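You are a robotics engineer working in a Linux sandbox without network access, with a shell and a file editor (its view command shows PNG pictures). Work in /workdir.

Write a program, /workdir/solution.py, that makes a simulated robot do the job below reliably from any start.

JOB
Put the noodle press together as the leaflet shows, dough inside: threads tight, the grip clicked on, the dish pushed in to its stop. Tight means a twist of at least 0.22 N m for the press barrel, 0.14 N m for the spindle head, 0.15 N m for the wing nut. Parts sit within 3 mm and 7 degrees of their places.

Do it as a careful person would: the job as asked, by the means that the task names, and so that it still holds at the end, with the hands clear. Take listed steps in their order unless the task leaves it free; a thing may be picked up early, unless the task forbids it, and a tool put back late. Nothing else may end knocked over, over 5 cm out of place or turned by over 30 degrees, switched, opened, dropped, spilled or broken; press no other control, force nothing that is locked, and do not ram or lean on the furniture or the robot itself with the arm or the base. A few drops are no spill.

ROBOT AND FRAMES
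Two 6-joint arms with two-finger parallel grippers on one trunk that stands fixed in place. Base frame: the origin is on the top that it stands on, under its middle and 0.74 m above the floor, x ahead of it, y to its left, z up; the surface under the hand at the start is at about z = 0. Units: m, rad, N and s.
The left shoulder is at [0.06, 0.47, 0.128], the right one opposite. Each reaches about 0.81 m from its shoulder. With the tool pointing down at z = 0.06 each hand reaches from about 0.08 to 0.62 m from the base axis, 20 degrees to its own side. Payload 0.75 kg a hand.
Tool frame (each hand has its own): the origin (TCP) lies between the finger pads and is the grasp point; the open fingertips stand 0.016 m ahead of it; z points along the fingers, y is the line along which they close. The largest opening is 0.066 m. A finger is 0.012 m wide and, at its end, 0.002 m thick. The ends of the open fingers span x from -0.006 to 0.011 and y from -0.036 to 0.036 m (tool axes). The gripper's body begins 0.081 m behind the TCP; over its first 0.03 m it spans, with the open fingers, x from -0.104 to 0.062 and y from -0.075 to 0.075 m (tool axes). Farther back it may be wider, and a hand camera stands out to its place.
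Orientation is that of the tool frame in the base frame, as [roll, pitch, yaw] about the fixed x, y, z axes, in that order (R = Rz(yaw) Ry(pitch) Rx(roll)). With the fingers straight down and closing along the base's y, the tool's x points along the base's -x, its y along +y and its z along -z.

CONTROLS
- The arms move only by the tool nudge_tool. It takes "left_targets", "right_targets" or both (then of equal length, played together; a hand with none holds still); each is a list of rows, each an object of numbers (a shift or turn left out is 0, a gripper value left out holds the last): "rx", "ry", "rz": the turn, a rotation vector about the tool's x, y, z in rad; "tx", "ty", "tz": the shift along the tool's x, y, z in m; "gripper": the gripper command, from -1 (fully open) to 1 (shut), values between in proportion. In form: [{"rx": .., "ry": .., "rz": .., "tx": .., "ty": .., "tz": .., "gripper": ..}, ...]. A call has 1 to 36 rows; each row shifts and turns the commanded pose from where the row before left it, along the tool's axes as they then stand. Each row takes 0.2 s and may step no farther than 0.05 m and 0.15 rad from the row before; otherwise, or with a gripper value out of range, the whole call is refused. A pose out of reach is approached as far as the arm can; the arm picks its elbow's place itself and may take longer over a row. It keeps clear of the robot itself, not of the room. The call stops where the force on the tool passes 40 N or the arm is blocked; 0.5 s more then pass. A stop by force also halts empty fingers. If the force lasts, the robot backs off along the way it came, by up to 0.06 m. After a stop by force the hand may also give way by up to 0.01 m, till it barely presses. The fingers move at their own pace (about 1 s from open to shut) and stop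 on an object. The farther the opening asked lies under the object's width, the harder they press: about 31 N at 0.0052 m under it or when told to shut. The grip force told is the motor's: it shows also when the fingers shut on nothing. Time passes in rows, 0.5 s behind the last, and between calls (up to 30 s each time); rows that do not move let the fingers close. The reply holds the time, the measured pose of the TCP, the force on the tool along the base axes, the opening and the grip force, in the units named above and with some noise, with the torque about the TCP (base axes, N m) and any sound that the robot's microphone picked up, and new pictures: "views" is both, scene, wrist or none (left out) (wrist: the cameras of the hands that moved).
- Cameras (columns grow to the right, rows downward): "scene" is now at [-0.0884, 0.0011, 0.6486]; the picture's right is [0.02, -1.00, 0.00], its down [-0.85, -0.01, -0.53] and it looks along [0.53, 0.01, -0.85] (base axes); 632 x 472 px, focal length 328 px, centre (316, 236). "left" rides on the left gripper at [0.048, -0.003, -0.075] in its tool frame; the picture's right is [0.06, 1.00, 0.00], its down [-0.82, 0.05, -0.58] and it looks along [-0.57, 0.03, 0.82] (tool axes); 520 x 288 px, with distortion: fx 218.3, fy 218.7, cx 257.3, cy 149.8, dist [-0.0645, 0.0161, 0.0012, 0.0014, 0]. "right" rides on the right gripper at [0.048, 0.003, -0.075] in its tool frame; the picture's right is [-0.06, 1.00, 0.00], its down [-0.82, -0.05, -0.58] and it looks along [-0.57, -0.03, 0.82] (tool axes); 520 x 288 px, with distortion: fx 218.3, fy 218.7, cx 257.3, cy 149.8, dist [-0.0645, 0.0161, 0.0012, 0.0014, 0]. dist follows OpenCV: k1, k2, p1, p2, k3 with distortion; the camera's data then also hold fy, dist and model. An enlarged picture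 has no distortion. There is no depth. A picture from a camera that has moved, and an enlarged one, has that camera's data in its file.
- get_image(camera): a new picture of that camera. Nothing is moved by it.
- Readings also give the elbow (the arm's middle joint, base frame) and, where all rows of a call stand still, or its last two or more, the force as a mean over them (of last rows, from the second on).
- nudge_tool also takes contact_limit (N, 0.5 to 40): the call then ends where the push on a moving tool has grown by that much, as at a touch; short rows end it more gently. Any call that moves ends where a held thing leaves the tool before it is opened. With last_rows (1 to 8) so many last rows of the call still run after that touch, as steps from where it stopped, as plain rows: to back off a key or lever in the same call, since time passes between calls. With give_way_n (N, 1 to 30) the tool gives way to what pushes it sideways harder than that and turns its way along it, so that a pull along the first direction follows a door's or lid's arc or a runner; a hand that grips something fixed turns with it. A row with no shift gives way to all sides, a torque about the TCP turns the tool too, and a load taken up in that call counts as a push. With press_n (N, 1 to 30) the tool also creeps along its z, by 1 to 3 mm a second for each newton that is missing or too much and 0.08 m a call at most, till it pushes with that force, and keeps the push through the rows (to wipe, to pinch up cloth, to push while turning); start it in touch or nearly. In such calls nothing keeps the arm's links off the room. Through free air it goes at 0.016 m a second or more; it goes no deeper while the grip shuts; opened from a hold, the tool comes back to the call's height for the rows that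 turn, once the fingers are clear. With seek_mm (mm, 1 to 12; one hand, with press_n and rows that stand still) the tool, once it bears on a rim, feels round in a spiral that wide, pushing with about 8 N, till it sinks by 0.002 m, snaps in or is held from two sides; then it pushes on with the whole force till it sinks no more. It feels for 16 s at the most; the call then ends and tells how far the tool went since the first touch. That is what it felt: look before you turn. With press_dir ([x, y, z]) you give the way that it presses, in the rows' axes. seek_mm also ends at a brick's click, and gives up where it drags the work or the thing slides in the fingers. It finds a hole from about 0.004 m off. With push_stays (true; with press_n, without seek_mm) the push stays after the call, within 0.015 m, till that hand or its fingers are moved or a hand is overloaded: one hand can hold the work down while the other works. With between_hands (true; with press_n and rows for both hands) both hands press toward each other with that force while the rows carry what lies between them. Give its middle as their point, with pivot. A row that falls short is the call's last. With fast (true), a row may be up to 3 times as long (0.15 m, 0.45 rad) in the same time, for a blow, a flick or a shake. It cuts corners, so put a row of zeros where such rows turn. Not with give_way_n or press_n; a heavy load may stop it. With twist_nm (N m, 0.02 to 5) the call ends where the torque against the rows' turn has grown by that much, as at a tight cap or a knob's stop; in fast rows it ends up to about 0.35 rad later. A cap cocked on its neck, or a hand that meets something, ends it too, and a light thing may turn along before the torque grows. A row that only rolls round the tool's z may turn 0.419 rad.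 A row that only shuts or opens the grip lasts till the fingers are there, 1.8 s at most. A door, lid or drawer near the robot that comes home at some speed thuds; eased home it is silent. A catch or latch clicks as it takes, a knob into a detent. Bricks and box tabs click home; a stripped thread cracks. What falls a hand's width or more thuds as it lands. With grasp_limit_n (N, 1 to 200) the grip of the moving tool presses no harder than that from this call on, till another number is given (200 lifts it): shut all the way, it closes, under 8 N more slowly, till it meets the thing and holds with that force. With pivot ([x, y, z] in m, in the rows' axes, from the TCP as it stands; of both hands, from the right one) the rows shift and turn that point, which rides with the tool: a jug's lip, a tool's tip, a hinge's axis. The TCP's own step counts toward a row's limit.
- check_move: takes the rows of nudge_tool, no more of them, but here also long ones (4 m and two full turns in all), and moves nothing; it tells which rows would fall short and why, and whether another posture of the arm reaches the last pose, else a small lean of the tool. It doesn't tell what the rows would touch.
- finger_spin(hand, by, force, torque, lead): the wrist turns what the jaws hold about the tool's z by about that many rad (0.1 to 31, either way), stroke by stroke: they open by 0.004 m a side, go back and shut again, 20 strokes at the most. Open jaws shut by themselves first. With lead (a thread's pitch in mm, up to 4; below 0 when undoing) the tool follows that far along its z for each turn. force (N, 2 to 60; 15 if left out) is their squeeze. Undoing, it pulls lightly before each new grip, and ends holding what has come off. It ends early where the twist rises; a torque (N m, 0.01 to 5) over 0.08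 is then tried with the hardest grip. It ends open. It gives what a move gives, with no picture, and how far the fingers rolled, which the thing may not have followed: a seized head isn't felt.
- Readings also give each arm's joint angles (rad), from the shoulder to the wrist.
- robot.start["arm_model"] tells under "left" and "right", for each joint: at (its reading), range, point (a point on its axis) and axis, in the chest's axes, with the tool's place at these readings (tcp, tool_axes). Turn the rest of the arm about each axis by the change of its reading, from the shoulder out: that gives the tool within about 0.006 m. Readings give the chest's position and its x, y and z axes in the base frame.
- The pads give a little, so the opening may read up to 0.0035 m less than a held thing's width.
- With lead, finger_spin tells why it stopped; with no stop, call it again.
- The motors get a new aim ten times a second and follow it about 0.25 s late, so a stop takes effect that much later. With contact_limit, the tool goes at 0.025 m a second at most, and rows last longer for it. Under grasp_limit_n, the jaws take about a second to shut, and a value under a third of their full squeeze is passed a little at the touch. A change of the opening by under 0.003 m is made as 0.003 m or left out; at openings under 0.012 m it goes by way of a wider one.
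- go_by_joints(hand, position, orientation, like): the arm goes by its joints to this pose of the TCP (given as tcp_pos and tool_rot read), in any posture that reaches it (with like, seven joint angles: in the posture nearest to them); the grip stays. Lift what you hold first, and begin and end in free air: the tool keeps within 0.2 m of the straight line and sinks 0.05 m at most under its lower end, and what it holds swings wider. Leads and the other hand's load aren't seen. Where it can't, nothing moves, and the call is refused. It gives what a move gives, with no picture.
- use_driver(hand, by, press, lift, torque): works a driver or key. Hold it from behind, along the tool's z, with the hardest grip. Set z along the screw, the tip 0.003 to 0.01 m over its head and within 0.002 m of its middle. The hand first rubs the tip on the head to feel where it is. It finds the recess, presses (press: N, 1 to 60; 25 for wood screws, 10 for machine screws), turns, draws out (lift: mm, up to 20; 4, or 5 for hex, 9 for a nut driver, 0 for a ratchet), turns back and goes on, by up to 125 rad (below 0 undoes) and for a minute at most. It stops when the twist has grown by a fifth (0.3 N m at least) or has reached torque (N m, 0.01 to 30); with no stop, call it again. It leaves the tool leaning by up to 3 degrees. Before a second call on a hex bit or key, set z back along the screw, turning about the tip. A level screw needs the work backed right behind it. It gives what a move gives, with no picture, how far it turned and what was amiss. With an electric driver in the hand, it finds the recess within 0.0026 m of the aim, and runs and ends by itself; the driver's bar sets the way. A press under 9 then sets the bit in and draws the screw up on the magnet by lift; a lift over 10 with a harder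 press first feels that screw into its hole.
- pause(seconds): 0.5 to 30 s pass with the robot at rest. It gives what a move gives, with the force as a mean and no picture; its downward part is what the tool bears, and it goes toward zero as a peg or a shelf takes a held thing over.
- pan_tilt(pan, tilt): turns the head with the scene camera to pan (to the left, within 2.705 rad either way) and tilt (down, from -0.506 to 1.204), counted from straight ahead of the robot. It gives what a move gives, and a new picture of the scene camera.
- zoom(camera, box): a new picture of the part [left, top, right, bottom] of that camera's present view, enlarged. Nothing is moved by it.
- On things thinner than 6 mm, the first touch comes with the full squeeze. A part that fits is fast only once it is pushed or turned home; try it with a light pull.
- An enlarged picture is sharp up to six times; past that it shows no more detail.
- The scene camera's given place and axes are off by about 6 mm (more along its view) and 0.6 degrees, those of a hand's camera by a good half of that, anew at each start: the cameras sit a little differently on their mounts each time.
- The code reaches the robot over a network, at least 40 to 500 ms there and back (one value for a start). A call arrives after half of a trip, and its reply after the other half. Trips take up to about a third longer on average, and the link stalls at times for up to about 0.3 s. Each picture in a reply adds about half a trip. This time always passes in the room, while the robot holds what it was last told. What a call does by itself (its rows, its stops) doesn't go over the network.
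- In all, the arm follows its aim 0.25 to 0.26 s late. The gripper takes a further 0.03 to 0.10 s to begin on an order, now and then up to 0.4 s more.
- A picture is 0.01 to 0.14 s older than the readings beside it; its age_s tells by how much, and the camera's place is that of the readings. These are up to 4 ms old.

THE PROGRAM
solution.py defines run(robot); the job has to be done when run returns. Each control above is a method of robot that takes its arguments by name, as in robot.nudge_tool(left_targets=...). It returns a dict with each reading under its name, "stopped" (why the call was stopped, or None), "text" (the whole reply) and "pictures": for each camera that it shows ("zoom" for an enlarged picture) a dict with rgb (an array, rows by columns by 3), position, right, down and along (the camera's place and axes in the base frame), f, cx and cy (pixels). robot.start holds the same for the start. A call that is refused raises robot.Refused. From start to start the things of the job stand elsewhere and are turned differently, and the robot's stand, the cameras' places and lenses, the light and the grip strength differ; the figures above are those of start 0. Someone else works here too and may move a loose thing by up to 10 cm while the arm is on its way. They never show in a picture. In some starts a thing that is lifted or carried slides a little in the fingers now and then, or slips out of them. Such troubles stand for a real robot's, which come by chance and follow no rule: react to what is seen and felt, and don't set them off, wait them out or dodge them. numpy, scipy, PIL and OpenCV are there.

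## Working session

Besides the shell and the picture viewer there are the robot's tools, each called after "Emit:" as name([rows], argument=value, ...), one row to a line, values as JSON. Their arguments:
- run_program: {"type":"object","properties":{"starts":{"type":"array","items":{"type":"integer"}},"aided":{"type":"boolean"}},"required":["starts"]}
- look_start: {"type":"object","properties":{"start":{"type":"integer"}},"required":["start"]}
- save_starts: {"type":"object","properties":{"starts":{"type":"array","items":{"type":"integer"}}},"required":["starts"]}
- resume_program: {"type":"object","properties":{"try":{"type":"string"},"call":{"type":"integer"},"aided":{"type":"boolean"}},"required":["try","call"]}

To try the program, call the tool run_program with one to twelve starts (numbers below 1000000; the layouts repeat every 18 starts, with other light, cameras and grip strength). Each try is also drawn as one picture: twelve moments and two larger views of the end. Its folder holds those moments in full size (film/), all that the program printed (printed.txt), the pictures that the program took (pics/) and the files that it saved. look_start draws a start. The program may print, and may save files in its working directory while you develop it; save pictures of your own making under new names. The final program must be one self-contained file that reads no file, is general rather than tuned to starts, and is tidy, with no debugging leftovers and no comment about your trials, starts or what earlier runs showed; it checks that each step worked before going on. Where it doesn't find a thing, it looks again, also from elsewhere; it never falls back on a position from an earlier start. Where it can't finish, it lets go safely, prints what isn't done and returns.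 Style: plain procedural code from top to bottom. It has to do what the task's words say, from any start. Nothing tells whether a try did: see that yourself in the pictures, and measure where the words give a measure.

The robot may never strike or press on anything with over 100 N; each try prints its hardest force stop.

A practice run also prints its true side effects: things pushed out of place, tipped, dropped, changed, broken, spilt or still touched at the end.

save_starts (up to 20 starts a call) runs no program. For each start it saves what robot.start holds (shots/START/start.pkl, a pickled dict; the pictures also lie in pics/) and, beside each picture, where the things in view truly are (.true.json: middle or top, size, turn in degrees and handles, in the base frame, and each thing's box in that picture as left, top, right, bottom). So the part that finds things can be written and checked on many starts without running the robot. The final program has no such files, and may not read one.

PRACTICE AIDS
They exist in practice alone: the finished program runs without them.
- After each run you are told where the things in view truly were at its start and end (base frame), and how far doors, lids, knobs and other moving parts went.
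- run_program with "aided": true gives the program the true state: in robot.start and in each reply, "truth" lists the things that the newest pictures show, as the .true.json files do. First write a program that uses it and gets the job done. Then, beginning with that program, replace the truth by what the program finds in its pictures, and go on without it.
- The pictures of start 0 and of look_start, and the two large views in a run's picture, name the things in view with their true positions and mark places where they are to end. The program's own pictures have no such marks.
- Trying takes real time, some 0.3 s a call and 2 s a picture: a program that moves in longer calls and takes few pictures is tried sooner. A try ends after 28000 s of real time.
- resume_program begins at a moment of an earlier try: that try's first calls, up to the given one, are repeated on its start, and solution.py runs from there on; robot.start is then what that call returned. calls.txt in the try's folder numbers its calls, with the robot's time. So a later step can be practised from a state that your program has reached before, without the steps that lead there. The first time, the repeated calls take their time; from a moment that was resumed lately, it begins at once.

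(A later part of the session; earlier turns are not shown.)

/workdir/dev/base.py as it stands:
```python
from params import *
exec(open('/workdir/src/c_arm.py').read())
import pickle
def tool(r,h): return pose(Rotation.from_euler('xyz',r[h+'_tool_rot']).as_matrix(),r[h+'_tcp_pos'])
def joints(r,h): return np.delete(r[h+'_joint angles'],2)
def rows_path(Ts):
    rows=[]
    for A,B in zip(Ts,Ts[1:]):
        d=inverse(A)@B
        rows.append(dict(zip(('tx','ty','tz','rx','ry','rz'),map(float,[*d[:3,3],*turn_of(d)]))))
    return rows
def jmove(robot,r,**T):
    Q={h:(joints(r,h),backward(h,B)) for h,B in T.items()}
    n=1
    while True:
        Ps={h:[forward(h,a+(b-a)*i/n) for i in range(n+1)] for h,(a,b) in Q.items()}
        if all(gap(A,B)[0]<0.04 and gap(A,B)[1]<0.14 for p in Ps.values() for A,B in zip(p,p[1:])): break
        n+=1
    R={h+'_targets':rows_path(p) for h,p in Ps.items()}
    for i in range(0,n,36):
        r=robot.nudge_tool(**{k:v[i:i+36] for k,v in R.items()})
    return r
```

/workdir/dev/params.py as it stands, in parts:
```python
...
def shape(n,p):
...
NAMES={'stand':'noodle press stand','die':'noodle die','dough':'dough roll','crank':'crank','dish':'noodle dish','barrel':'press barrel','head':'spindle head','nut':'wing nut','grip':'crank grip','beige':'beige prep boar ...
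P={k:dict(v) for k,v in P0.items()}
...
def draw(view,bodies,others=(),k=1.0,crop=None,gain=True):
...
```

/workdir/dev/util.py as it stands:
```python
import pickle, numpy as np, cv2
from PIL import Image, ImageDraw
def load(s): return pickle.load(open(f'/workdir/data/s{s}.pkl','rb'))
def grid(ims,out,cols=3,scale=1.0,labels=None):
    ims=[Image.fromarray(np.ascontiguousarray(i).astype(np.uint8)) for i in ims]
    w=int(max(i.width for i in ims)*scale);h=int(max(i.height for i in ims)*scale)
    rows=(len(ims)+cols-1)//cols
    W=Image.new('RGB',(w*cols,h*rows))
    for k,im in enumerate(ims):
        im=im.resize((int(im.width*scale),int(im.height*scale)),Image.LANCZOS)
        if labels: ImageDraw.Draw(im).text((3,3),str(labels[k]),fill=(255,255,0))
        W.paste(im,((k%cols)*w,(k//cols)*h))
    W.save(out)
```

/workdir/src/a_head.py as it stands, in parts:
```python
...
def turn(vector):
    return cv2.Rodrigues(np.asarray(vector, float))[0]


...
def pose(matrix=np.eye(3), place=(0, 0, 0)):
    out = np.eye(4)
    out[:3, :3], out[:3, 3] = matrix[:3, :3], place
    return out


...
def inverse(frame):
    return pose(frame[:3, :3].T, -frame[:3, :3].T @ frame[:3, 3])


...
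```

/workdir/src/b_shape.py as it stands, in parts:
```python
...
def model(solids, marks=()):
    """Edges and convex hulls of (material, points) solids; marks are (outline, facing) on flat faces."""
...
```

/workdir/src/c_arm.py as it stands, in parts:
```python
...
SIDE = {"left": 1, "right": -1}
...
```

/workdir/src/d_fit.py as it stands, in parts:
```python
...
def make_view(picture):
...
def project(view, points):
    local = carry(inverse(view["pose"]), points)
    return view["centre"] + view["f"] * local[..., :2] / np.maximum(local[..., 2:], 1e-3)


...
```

Emit:
run_program(starts=[0,9,12,14], aided=true)

```text
start 0: the program ran to its end; ended at 144 s after 96 calls; force stops 0; side effects: none; picture: runs/007_start0/film.png
truly, at the start (base frame, m): noodle press stand middle [0.419, -0.041, 0.028], turned -96.0 degrees; noodle die middle [0.396, 0.175, 0.013], turned 13.0 degrees; dough roll middle [0.338, 0.42, 0.027], turned 34.0 degrees; crank middle [0.376, -0.182, 0.025], turned -9.0 degrees; noodle dish middle [0.542, -0.417, 0.01], turned 153.0 degrees; press barrel middle [0.342, 0.291, 0.046], turned 86.0 degrees; spindle head middle [0.434, 0.331, 0.037], turned 147.0 degrees; wing nut middle [0.574, -0.302, 0.009], turned -91.0 degrees; crank grip middle [0.23, -0.18, 0.015], turned 140.0 degrees; beige prep board middle [0.402, 0.286, 0.004], turned -94.0 degrees; blue prep board middle [0.339, -0.323, 0.008], turned -86.0 degrees; noodle press leaflet middle [0.639, -0.028, 0.133], turned -90.0 degrees
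truly, at the end (base frame, m): noodle press stand middle [0.419, -0.041, 0.028], turned -96.0 degrees; noodle die middle [0.396, 0.175, 0.013], turned 13.0 degrees; dough roll middle [0.338, 0.42, 0.027], turned 34.0 degrees; crank middle [0.376, -0.182, 0.025], turned -9.0 degrees; noodle dish middle [0.542, -0.417, 0.01], turned 153.0 degrees; press barrel middle [0.342, 0.291, 0.046], turned 86.0 degrees; spindle head middle [0.434, 0.331, 0.037], turned 147.0 degrees; wing nut middle [0.574, -0.302, 0.009], turned -91.0 degrees; crank grip middle [0.23, -0.18, 0.015], turned 140.0 degrees; beige prep board middle [0.402, 0.286, 0.004], turned -94.0 degrees; blue prep board middle [0.339, -0.323, 0.008], turned -86.0 degrees; noodle press leaflet middle [0.639, -0.028, 0.133], turned -90.0 degrees

start 9: the program ran to its end; ended at 143 s after 96 calls; force stops 0; side effects: none; picture: runs/007_start9/film.png
truly, at the start (base frame, m): noodle press stand middle [0.348, -0.025, 0.028], turned -90.0 degrees; noodle die middle [0.321, 0.083, 0.005], turned -90.0 degrees; dough roll middle [0.332, 0.363, 0.027], turned -136.0 degrees; crank middle [0.261, -0.123, 0.017], turned -172.0 degrees; noodle dish middle [0.402, -0.428, 0.018], turned -40.0 degrees; press barrel middle [0.288, 0.26, 0.046], turned 90.0 degrees; spindle head middle [0.387, 0.239, 0.037], turned 61.0 degrees; wing nut middle [0.195, -0.189, 0.009], turned 130.0 degrees; crank grip middle [0.366, -0.104, 0.011], turned -99.0 degrees; beige prep board middle [0.348, 0.26, 0.004], turned -90.0 degrees; noodle press leaflet middle [0.593, -0.025, 0.133], turned -90.0 degrees; blue prep board middle [0.359, -0.311, 0.008], turned -89.0 degrees
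truly, at the end (base frame, m): noodle press stand middle [0.348, -0.025, 0.028], turned -90.0 degrees; noodle die middle [0.321, 0.083, 0.005], turned -90.0 degrees; dough roll middle [0.332, 0.363, 0.027], turned -136.0 degrees; crank middle [0.261, -0.123, 0.017], turned -172.0 degrees; noodle dish middle [0.402, -0.428, 0.018], turned -40.0 degrees; press barrel middle [0.288, 0.26, 0.046], turned 90.0 degrees; spindle head middle [0.387, 0.239, 0.037], turned 61.0 degrees; wing nut middle [0.195, -0.189, 0.009], turned 130.0 degrees; crank grip middle [0.366, -0.104, 0.011], turned -99.0 degrees; beige prep board middle [0.348, 0.26, 0.004], turned -90.0 degrees; blue prep board middle [0.359, -0.311, 0.008], turned -89.0 degrees; noodle press leaflet middle [0.593, -0.025, 0.133], turned -90.0 degrees

start 12: the program ran to its end; ended at 184 s after 96 calls; force stops 0; side effects: none; picture: runs/007_start12/film.png
truly, at the start (base frame, m): noodle press stand middle [0.436, -0.124, 0.028], turned 82.0 degrees; noodle die middle [0.166, 0.34, 0.005], turned -160.0 degrees; dough roll middle [0.267, 0.147, 0.027], turned 148.0 degrees; crank middle [0.291, -0.071, 0.017], turned 110.0 degrees; noodle dish middle [0.42, -0.483, 0.018], turned 102.0 degrees; press barrel middle [0.371, 0.271, 0.036], turned 87.0 degrees; spindle head middle [0.403, 0.194, 0.049], turned 97.0 degrees; wing nut middle [0.352, -0.286, 0.016], turned 33.0 degrees; crank grip middle [0.533, -0.273, 0.011], turned -124.0 degrees; blue prep board middle [0.381, -0.381, 0.008], turned -83.0 degrees; beige prep board middle [0.349, 0.233, 0.004], turned -83.0 degrees; noodle press leaflet middle [0.65, -0.052, 0.133], turned -91.0 degrees
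truly, at the end (base frame, m): noodle press stand middle [0.436, -0.124, 0.028], turned 82.0 degrees; noodle die middle [0.166, 0.34, 0.005], turned -160.0 degrees; dough roll middle [0.267, 0.147, 0.027], turned 148.0 degrees; crank middle [0.291, -0.071, 0.017], turned 110.0 degrees; noodle dish middle [0.42, -0.483, 0.018], turned 102.0 degrees; press barrel middle [0.371, 0.271, 0.036], turned 87.0 degrees; spindle head middle [0.403, 0.194, 0.049], turned 97.0 degrees; wing nut middle [0.352, -0.286, 0.016], turned 33.0 degrees; crank grip middle [0.533, -0.273, 0.011], turned -124.0 degrees; beige prep board middle [0.349, 0.233, 0.004], turned -83.0 degrees; blue prep board middle [0.381, -0.381, 0.008], turned -83.0 degrees; noodle press leaflet middle [0.65, -0.052, 0.133], turned -91.0 degrees; napkin middle [0.393, 0.503, 0.019], its own corners [[0.388, 0.517, 0.001], [0.329, 0.432, 0.001], [0.484, 0.466, 0.001], [0.448, 0.63, -0.017]], 23% lying open

start 14: the program ran to its end; ended at 151 s after 96 calls; force stops 0; side effects: none; picture: runs/007_start14/film.png
truly, at the start (base frame, m): noodle press stand middle [0.375, -0.035, 0.028], turned -106.0 degrees; noodle die middle [0.163, 0.118, 0.005], turned 33.0 degrees; dough roll middle [0.316, 0.33, 0.027], turned 72.0 degrees; crank middle [0.324, -0.22, 0.022], turned 110.0 degrees; noodle dish middle [0.422, -0.438, 0.018], turned 79.0 degrees; press barrel middle [0.298, 0.152, 0.036], turned 19.0 degrees; spindle head middle [0.397, 0.205, 0.037], turned 175.0 degrees; wing nut middle [0.192, -0.002, 0.009], turned -67.0 degrees; crank grip middle [0.187, -0.2, 0.011], turned 156.0 degrees; beige prep board middle [0.346, 0.21, 0.004], turned -90.0 degrees; blue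 prep board middle [0.35, -0.384, 0.008], turned -83.0 degrees; noodle press leaflet middle [0.593, -0.075, 0.133], turned -90.0 degrees
truly, at the end (base frame, m): noodle press stand middle [0.375, -0.035, 0.028], turned -106.0 degrees; noodle die middle [0.163, 0.118, 0.005], turned 33.0 degrees; dough roll middle [0.316, 0.33, 0.027], turned 72.0 degrees; crank middle [0.324, -0.22, 0.022], turned 110.0 degrees; noodle dish middle [0.422, -0.438, 0.018], turned 79.0 degrees; press barrel middle [0.298, 0.152, 0.036], turned 19.0 degrees; spindle head middle [0.397, 0.205, 0.037], turned 175.0 degrees; wing nut middle [0.192, -0.002, 0.009], turned -67.0 degrees; crank grip middle [0.187, -0.2, 0.011], turned 156.0 degrees; beige prep board middle [0.346, 0.21, 0.004], turned -90.0 degrees; blue prep board middle [0.35, -0.384, 0.008], turned -83.0 degrees; noodle press leaflet middle [0.593, -0.075, 0.133], turned -90.0 degrees; napkin middle [0.344, 0.503, 0.019], its own corners [[0.339, 0.517, 0.001], [0.279, 0.432, 0.001], [0.434, 0.466, 0.001], [0.398, 0.63, -0.017]], 23% lying open
```

```bash
cd /workdir/dev; cat > look7.py <<'EOF'
from base import *
from util import *
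o=pickle.load(open('../runs/007_start9/data2.pkl','rb'))
ims=[]
for r,z,sc in o:
    for pic in (z,sc):
        v=make_view(pic); im=np.clip(np.sqrt(pic['rgb']/255.)*300,0,255).astype(np.uint8)
        ims.append(im if pic is z else cv2.resize(im[60:300,100:500],None,fx=1.4,fy=1.4))
grid(ims,'/tmp/a.png',2,1.4)
poses=pickle.load(open('../data/poses.pkl','rb'));cams=pickle.load(open('../data/cams.pkl','rb'))
s=9
o=pickle.load(open(f'../runs/007_start{s}/data.pkl','rb'))
W=[{'model':model(*shape(n,P[n])),'pose':cams[s]@poses[s,n][0]} for n in NAMES]
grid([draw(make_view(x[2]),W) for x in o[:4]+o[10:12]+o[30:33]],'/tmp/b.png',3)
EOF
python3 look7.py
```

```text
(no output)
```

View /tmp/a.png

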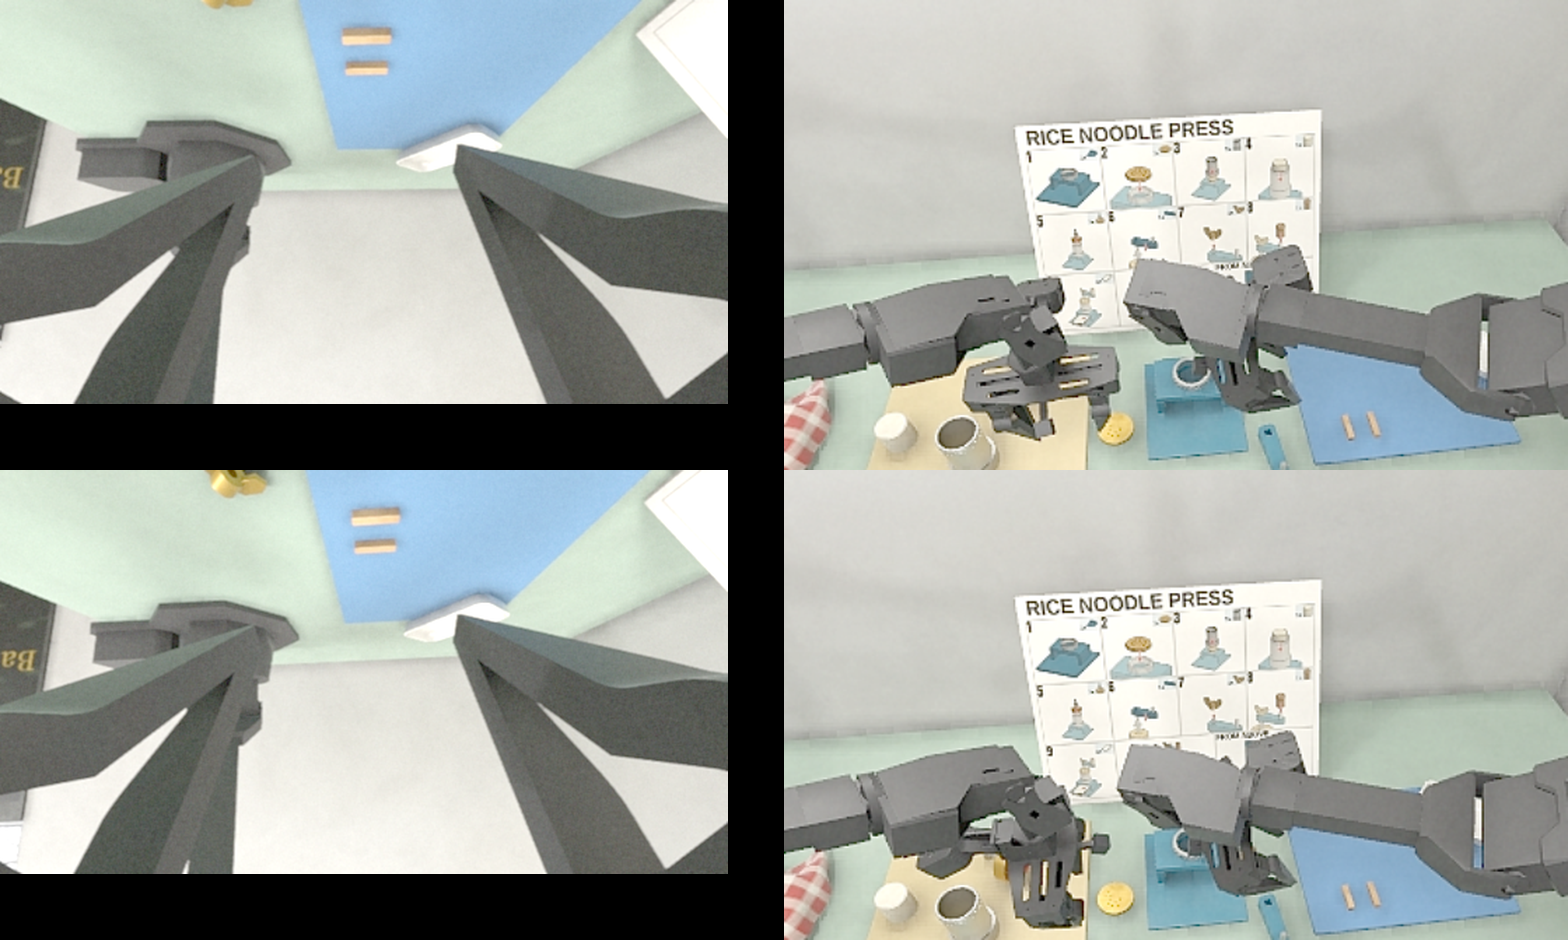

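View /tmp/b.png

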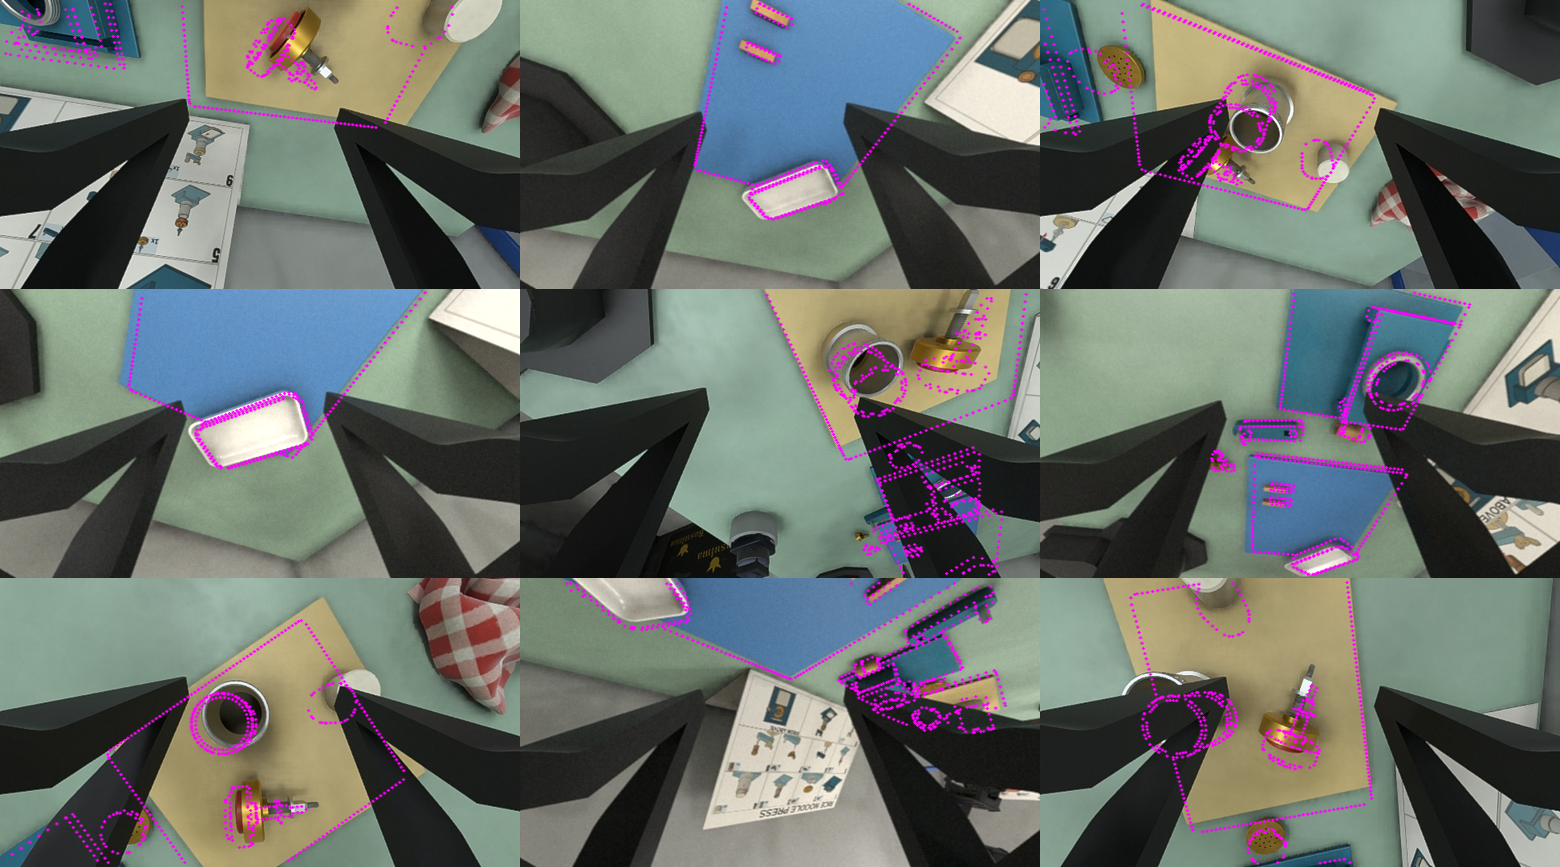

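```bash
cd /workdir/dev; cat > fingerfit.py <<'EOF'
from base import *
from util import *
from scipy.optimize import least_squares
# silhouettes of the dark fingers -> finger shape and camera mounts
data=[]
for s in range(18):
    d=load(s)
    for h in SIDE:
        for key,w in ((h,0.0659),(h+'2',d['r'][h+'_width'])):
            v=make_view(d[key]); v['pose']=inverse(tool(d['r'],h))@v['pose']
            if key==h+'2': N=v['pose'].copy()
            data.append([s,h,w,v])
        data[-2][3]['pose']=N.copy()
        for x in data[-2:]: x[3]['pose0']=N.copy()
print(data[0][3]['pose'].round(4),data[2][3]['pose'].round(4),[x[2] for x in data[:8]])
F=dict(xa=-6,xb=6,y0=0,y1=2,xc=-10,xd=10,y2=0,y3=16,zt=16)
def finger(F,w,sg):
    g=type('g',(),F); w=w/MM/2
    return np.array([(x,sg*(w+y),g.zt) for x in(g.xa,g.xb) for y in (g.y0,g.y1)]+[(x,sg*(w+y),-15) for x in(g.xc,g.xd) for y in (g.y2,g.y3)])
def contour(v):
    g=cv2.GaussianBlur(v['rgb'].astype(np.float32),(0,0),1).max(2)
    t=np.percentile(g,20); m=(g<t*1.0+25).astype(np.uint8)
    m=cv2.morphologyEx(m,cv2.MORPH_OPEN,np.ones((3,3)))
    return cv2.distanceTransform(1-m,cv2.DIST_L2,5)-cv2.distanceTransform(m,cv2.DIST_L2,5)
def segs(F,w):
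    out=[]
    for sg in(1,-1):
        p=finger(F,w,sg)*MM
        for a,b,n in((0,4,8),(0,2,3),(2,3,1),(3,7,8)):
            t=((np.arange(n)+.5)/n)[:,None]*(0.7 if n==8 else 1); out.append(p[a]+(p[b]-p[a])*t)
    return np.vstack(out)
from scipy.ndimage import map_coordinates
for x in data: x.append(contour(x[3]))
mount={(s,h):np.zeros(6) for s in range(18) for h in SIDE}
def res(x,F,m):
    v=dict(x[3]); v['pose']=pose(turn(m[3:]*DEG)@v['pose0'][:3,:3],v['pose0'][:3,3]+m[:3]*MM)
    px=project(v,segs(F,x[2])); return map_coordinates(x[4],[px[:,1],px[:,0]],order=1,mode='nearest')*1000/v['f']*0.1
keys=[k for k in F if k!='zt']; mk=list(mount)
def allres(p):
    G={**F,**dict(zip(keys,p))}; M=p[len(keys):].reshape(-1,6)
    return np.concatenate([res(x,G,M[i//2]) for i,x in enumerate(data)]+[(M/[3,3,3,.35,.35,.35]).ravel()*0.3,(p[:len(keys)]-[F[k] for k in keys])*0.05])
from scipy.sparse import lil_matrix
p=np.r_[[F[k] for k in keys],np.zeros(216)];n=len(allres(p));S=lil_matrix((n,len(p)));S[:,:len(keys)]=1
for i in range(72): S[i*40:i*40+40,len(keys)+i//2*6:len(keys)+i//2*6+6]=1
for i in range(216): S[72*40+i,len(keys)+i]=1
for fs in (2,0.5,0.2):
    p=least_squares(allres,p,jac_sparsity=S,loss='soft_l1' if fs>0.3 else 'cauchy',f_scale=fs,diff_step=None,max_nfev=40,x_scale=1).x
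print(dict(zip(keys,p.round(2))));M=p[len(keys):].reshape(-1,6);print(M.mean(0).round(2),M.std(0).round(2),np.median(abs(allres(p)[:2880])))
G={**F,**dict(zip(keys,p))}
pickle.dump(dict(zip(mk,M)),open('../data/mounts.pkl','wb'))
ims=[]
for i in (0,1,38,39,50,51):
    x=data[i];m=M[i//2];v=x[3];v['pose']=pose(turn(m[3:]*DEG)@v['pose0'][:3,:3],v['pose0'][:3,3]+m[:3]*MM)
    v['rgb']=np.sqrt(v['rgb']/255.)*255
    ims.append(draw(v,[{'model':model([('black',finger(G,x[2],sg)) for sg in(1,-1)]),'pose':np.eye(4)}],k=1.5))
grid(ims,'/tmp/a.png',2)
EOF
OMP_NUM_THREADS=1 python3 fingerfit.py
```

```text
[[ 0.0575 -0.8169 -0.5739  0.0478]
 [ 0.9983  0.0479  0.0318 -0.0032]
 [ 0.0015 -0.5748  0.8183 -0.0743]
 [ 0.      0.      0.      1.    ]] [[-6.110e-02 -8.167e-01 -5.739e-01  4.770e-02]
 [ 9.981e-01 -4.980e-02 -3.550e-02  1.700e-03]
 [ 5.000e-04 -5.750e-01  8.182e-01 -7.380e-02]
 [ 0.000e+00  0.000e+00  0.000e+00  1.000e+00]] [0.0659, 0.0233, 0.0659, 0.0229, 0.0659, 0.0232, 0.0659, 0.0232]
{'xa': np.float64(-2.23), 'xb': np.float64(7.48), 'y0': np.float64(0.11), 'y1': np.float64(1.32), 'xc': np.float64(-10.72), 'xd': np.float64(14.23), 'y2': np.float64(2.07), 'y3': np.float64(14.24)}
[-0.43  0.16 -1.16 -0.19 -0.31 -0.1 ] [2.68 1.1  3.63 0.72 0.83 0.42] 0.18872960656881332
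```

View /tmp/a.png

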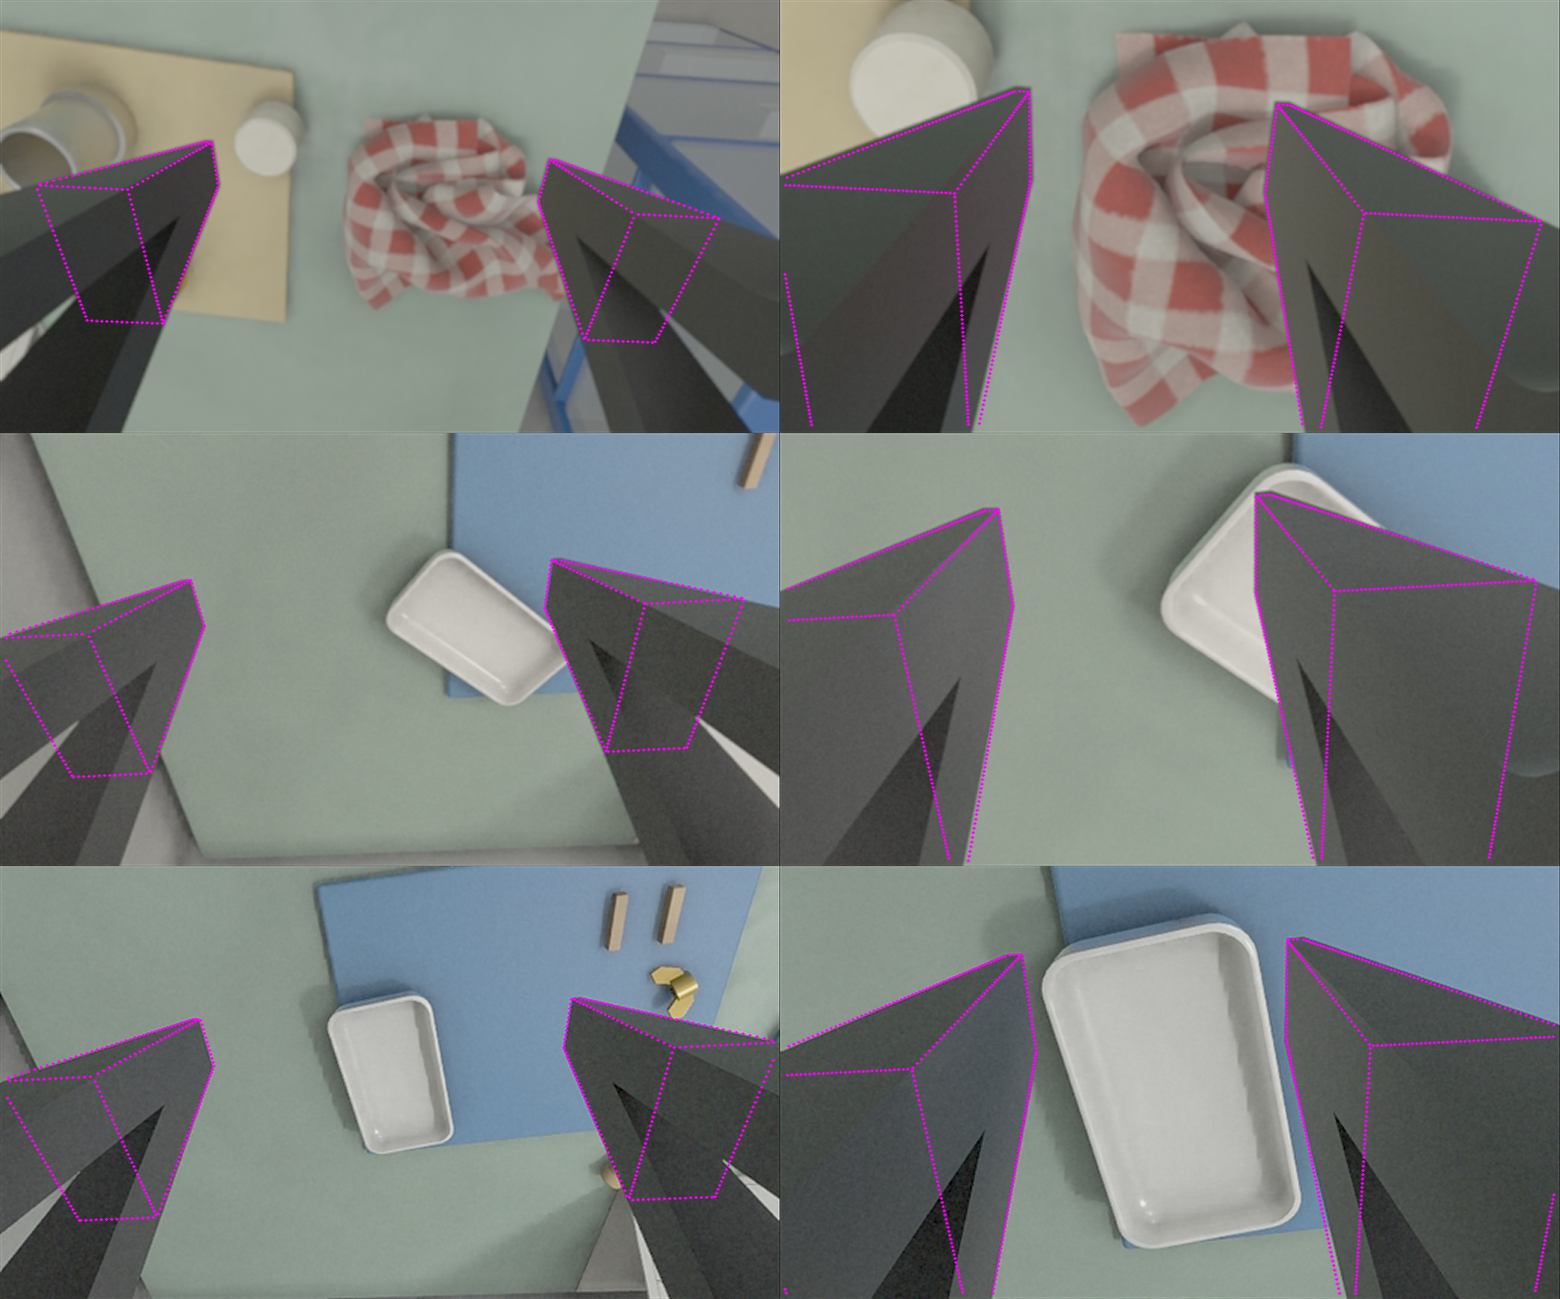

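```bash
cd /workdir; ls; ls src dev data runs; cat src/a_head.py src/b_shape.py src/c_arm.py
```

```text
data
dev
pics
runs
shots
solution.py
src
start0
data:
cams.pkl
mounts.pkl
poses.pkl
s0.pkl
s1.pkl
s10.pkl
s11.pkl
s12.pkl
s13.pkl
s14.pkl
s15.pkl
s16.pkl
s17.pkl
s2.pkl
s3.pkl
s4.pkl
s5.pkl
s6.pkl
s7.pkl
s8.pkl
s9.pkl

dev:
P.json
__pycache__
base.py
bundle.py
fingerfit.py
init0.py
kin0.py
look7.py
mont.py
params.py
showfit.py
util.py

runs:
002_start0
003_start0
004_start0
004_start1
004_start2
004_start3
005_start0
005_start1
005_start10
005_start11
005_start2
005_start3
005_start4
005_start5
005_start6
005_start7
005_start8
005_start9
006_start12
006_start13
006_start14
006_start15
006_start16
006_start17
007_start0
007_start12
007_start14
007_start9

src:
a_head.py
b_shape.py
c_arm.py
d_fit.py
"""Assembles the noodle press with two arms, guided by 3D models fitted to the pictures."""
import cv2
import numpy as np
from scipy.spatial import ConvexHull, cKDTree
from scipy.spatial.transform import Rotation

cv2.setNumThreads(1)
MM = 0.001
DEG = np.pi / 180
UP = np.array([0.0, 0.0, 1.0])


# ---------------------------------------------------------------- poses

def turn(vector):
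    return cv2.Rodrigues(np.asarray(vector, float))[0]


def turn_of(matrix):
    return Rotation.from_matrix(matrix[:3, :3]).as_rotvec()


def pose(matrix=np.eye(3), place=(0, 0, 0)):
    out = np.eye(4)
    out[:3, :3], out[:3, 3] = matrix[:3, :3], place
    return out


def shift(x=0.0, y=0.0, z=0.0):
    return pose(place=(x, y, z))


def about_x(angle):
    return pose(turn([angle, 0, 0]))


def about_y(angle):
    return pose(turn([0, angle, 0]))


def about_z(angle):
    return pose(turn([0, 0, angle]))


def inverse(frame):
    return pose(frame[:3, :3].T, -frame[:3, :3].T @ frame[:3, 3])


def carry(frame, points):
    return np.asarray(points, float) @ frame[:3, :3].T + frame[:3, 3]


def unit(vector):
    return vector / (np.linalg.norm(vector, axis=-1, keepdims=True) + 1e-12)


def angle_between(a, b):
    return float(np.arccos(np.clip(unit(a) @ unit(b), -1, 1)))


def aligning(a, b):
    """The smallest turn that takes direction a to direction b."""
    return pose(turn(unit(np.cross(a, b)) * angle_between(a, b)))


def yaw_of(frame):
    return float(np.arctan2(frame[1, 0], frame[0, 0]))


def wrap(angle, period=2 * np.pi):
    return (angle + period / 2) % period - period / 2


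def gap(a, b):
    """Distance and angle between two poses."""
    return float(np.linalg.norm(a[:3, 3] - b[:3, 3])), float(np.linalg.norm(turn_of(inverse(a) @ b)))


# ---------------------------------------------------------------- shapes, in mm

def circle(radius, z, x=0.0, y=0.0):
    angles = np.linspace(0, 2 * np.pi, 40 if radius > 14 else 20, endpoint=False)
    radius = radius * (1.002 if radius > 14 else 1.008)
    return np.c_[x + radius * np.cos(angles), y + radius * np.sin(angles), np.full(len(angles), z)]


def lathe(*profile, x=0.0):
    return np.vstack([circle(radius, z, x) for radius, z in profile])


def box(x0, x1, y0, y1, z0, z1):
    return np.array([(x, y, z) for x in (x0, x1) for y in (y0, y1) for z in (z0, z1)], float)


def rounded(corners, z):
    """Outline round four corners (x, y, radius), counterclockwise from the +x +y one."""
    return np.array([(x + r * np.cos(a), y + r * np.sin(a), z) for k, (x, y, r) in enumerate(corners)
                     for a in (k + np.linspace(0, 1, 6)) * np.pi / 2])


def oblong(half_x, half_y, radius, z):
    x, y = half_x - radius, half_y - radius
    return rounded([(x, y, radius), (-x, y, radius), (-x, -y, radius), (x, -y, radius)], z)


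def square(half, z):
    return np.array([(half, half, z), (-half, half, z), (-half, -half, z), (half, -half, z)])


def model(solids, marks=()):
    """Edges and convex hulls of (material, points) solids; marks are (outline, facing) on flat faces."""
    edges, hulls = [], []
    for index, (material, points) in enumerate(solids):
        points = points * MM
        hull = ConvexHull(points)
        normals = hull.equations[:, :3]
        for face, neighbours in enumerate(hull.neighbors):
            for corner, other in enumerate(neighbours):
                bend = normals[face] @ normals[other]
                if other > face and bend < 0.9999:
                    a, b = np.delete(hull.simplices[face], corner)
                    edges.append([*points[a], *points[b], *normals[face], *normals[other], bend < 0.6, index])
        middle = (points.min(0) + points.max(0)) / 2
        hulls.append({"planes": np.unique(hull.equations.round(6), axis=0), "middle": middle, "points": points,
                      "radius": np.linalg.norm(points - middle, axis=1).max(), "material": material})
    for points, facing in marks:
        for a, b in zip(points * MM, np.roll(points, 1, 0) * MM):
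            edges.append([*a, *b, 0, 0, facing, 0, 0, facing, True, -1])
    points = np.vstack([hull["points"] for hull in hulls])
    middle = (points.min(0) + points.max(0)) / 2
    return {"edges": np.array(edges), "hulls": hulls, "points": points, "middle": middle,
            "radius": np.linalg.norm(points - middle, axis=1).max()}


# ---------------------------------------------------------------- the arms' geometry

SIDE = {"left": 1, "right": -1}
DOWN = about_y(np.pi)
UPPER_ARM, CRANKED, FOREARM, HAND = 0.3059, 0.1974, 0.3, 0.2
JOINT_RANGE = np.array([[-3.05, 3.05], [-1.81, 1.22], [0.03, 3.1], [-3.05, 3.05], [-1.83, 2.19], [-3.05, 3.05]])


def shoulder(hand):
    return np.array([0.06, 0.47 * SIDE[hand], 0.128])


def forward(hand, joints):
    way = -SIDE[hand]
    base = shift(*shoulder(hand)) @ about_z(way * joints[0])
    elbow = base @ about_y(joints[1] + CRANKED) @ shift(z=UPPER_ARM) @ about_y(joints[2] - CRANKED)
    wrist = elbow @ shift(z=FOREARM) @ about_z(way * joints[3]) @ about_y(joints[4])
    return wrist @ about_z(way * joints[5]) @ shift(z=HAND)


def backward(hand, tool, bend=1):
    """Joint angles for a tool pose, with the wrist bent down (1) or up (-1); None where it is too far."""
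    way = -SIDE[hand]
    x, y, z = tool[:3, 3] - HAND * tool[:3, 2] - shoulder(hand)
    span = np.sqrt(x * x + y * y + z * z)
    if not 0.05 < span < UPPER_ARM + FOREARM:
        return None
    inner = np.arccos((UPPER_ARM ** 2 + span ** 2 - FOREARM ** 2) / (2 * UPPER_ARM * span))
    elbow = np.arccos((span ** 2 - UPPER_ARM ** 2 - FOREARM ** 2) / (2 * UPPER_ARM * FOREARM))
    heading, lift = np.arctan2(y, x), np.arctan2(np.hypot(x, y), z) - inner
    m = (about_z(heading) @ about_y(lift + elbow))[:3, :3].T @ tool[:3, :3]
    return np.array([way * heading, lift - CRANKED, elbow + CRANKED, way * np.arctan2(bend * m[1, 2], bend * m[0, 2]),
                     bend * np.arccos(np.clip(m[2, 2], -1, 1)), way * np.arctan2(bend * m[2, 1], -bend * m[2, 0])])
```

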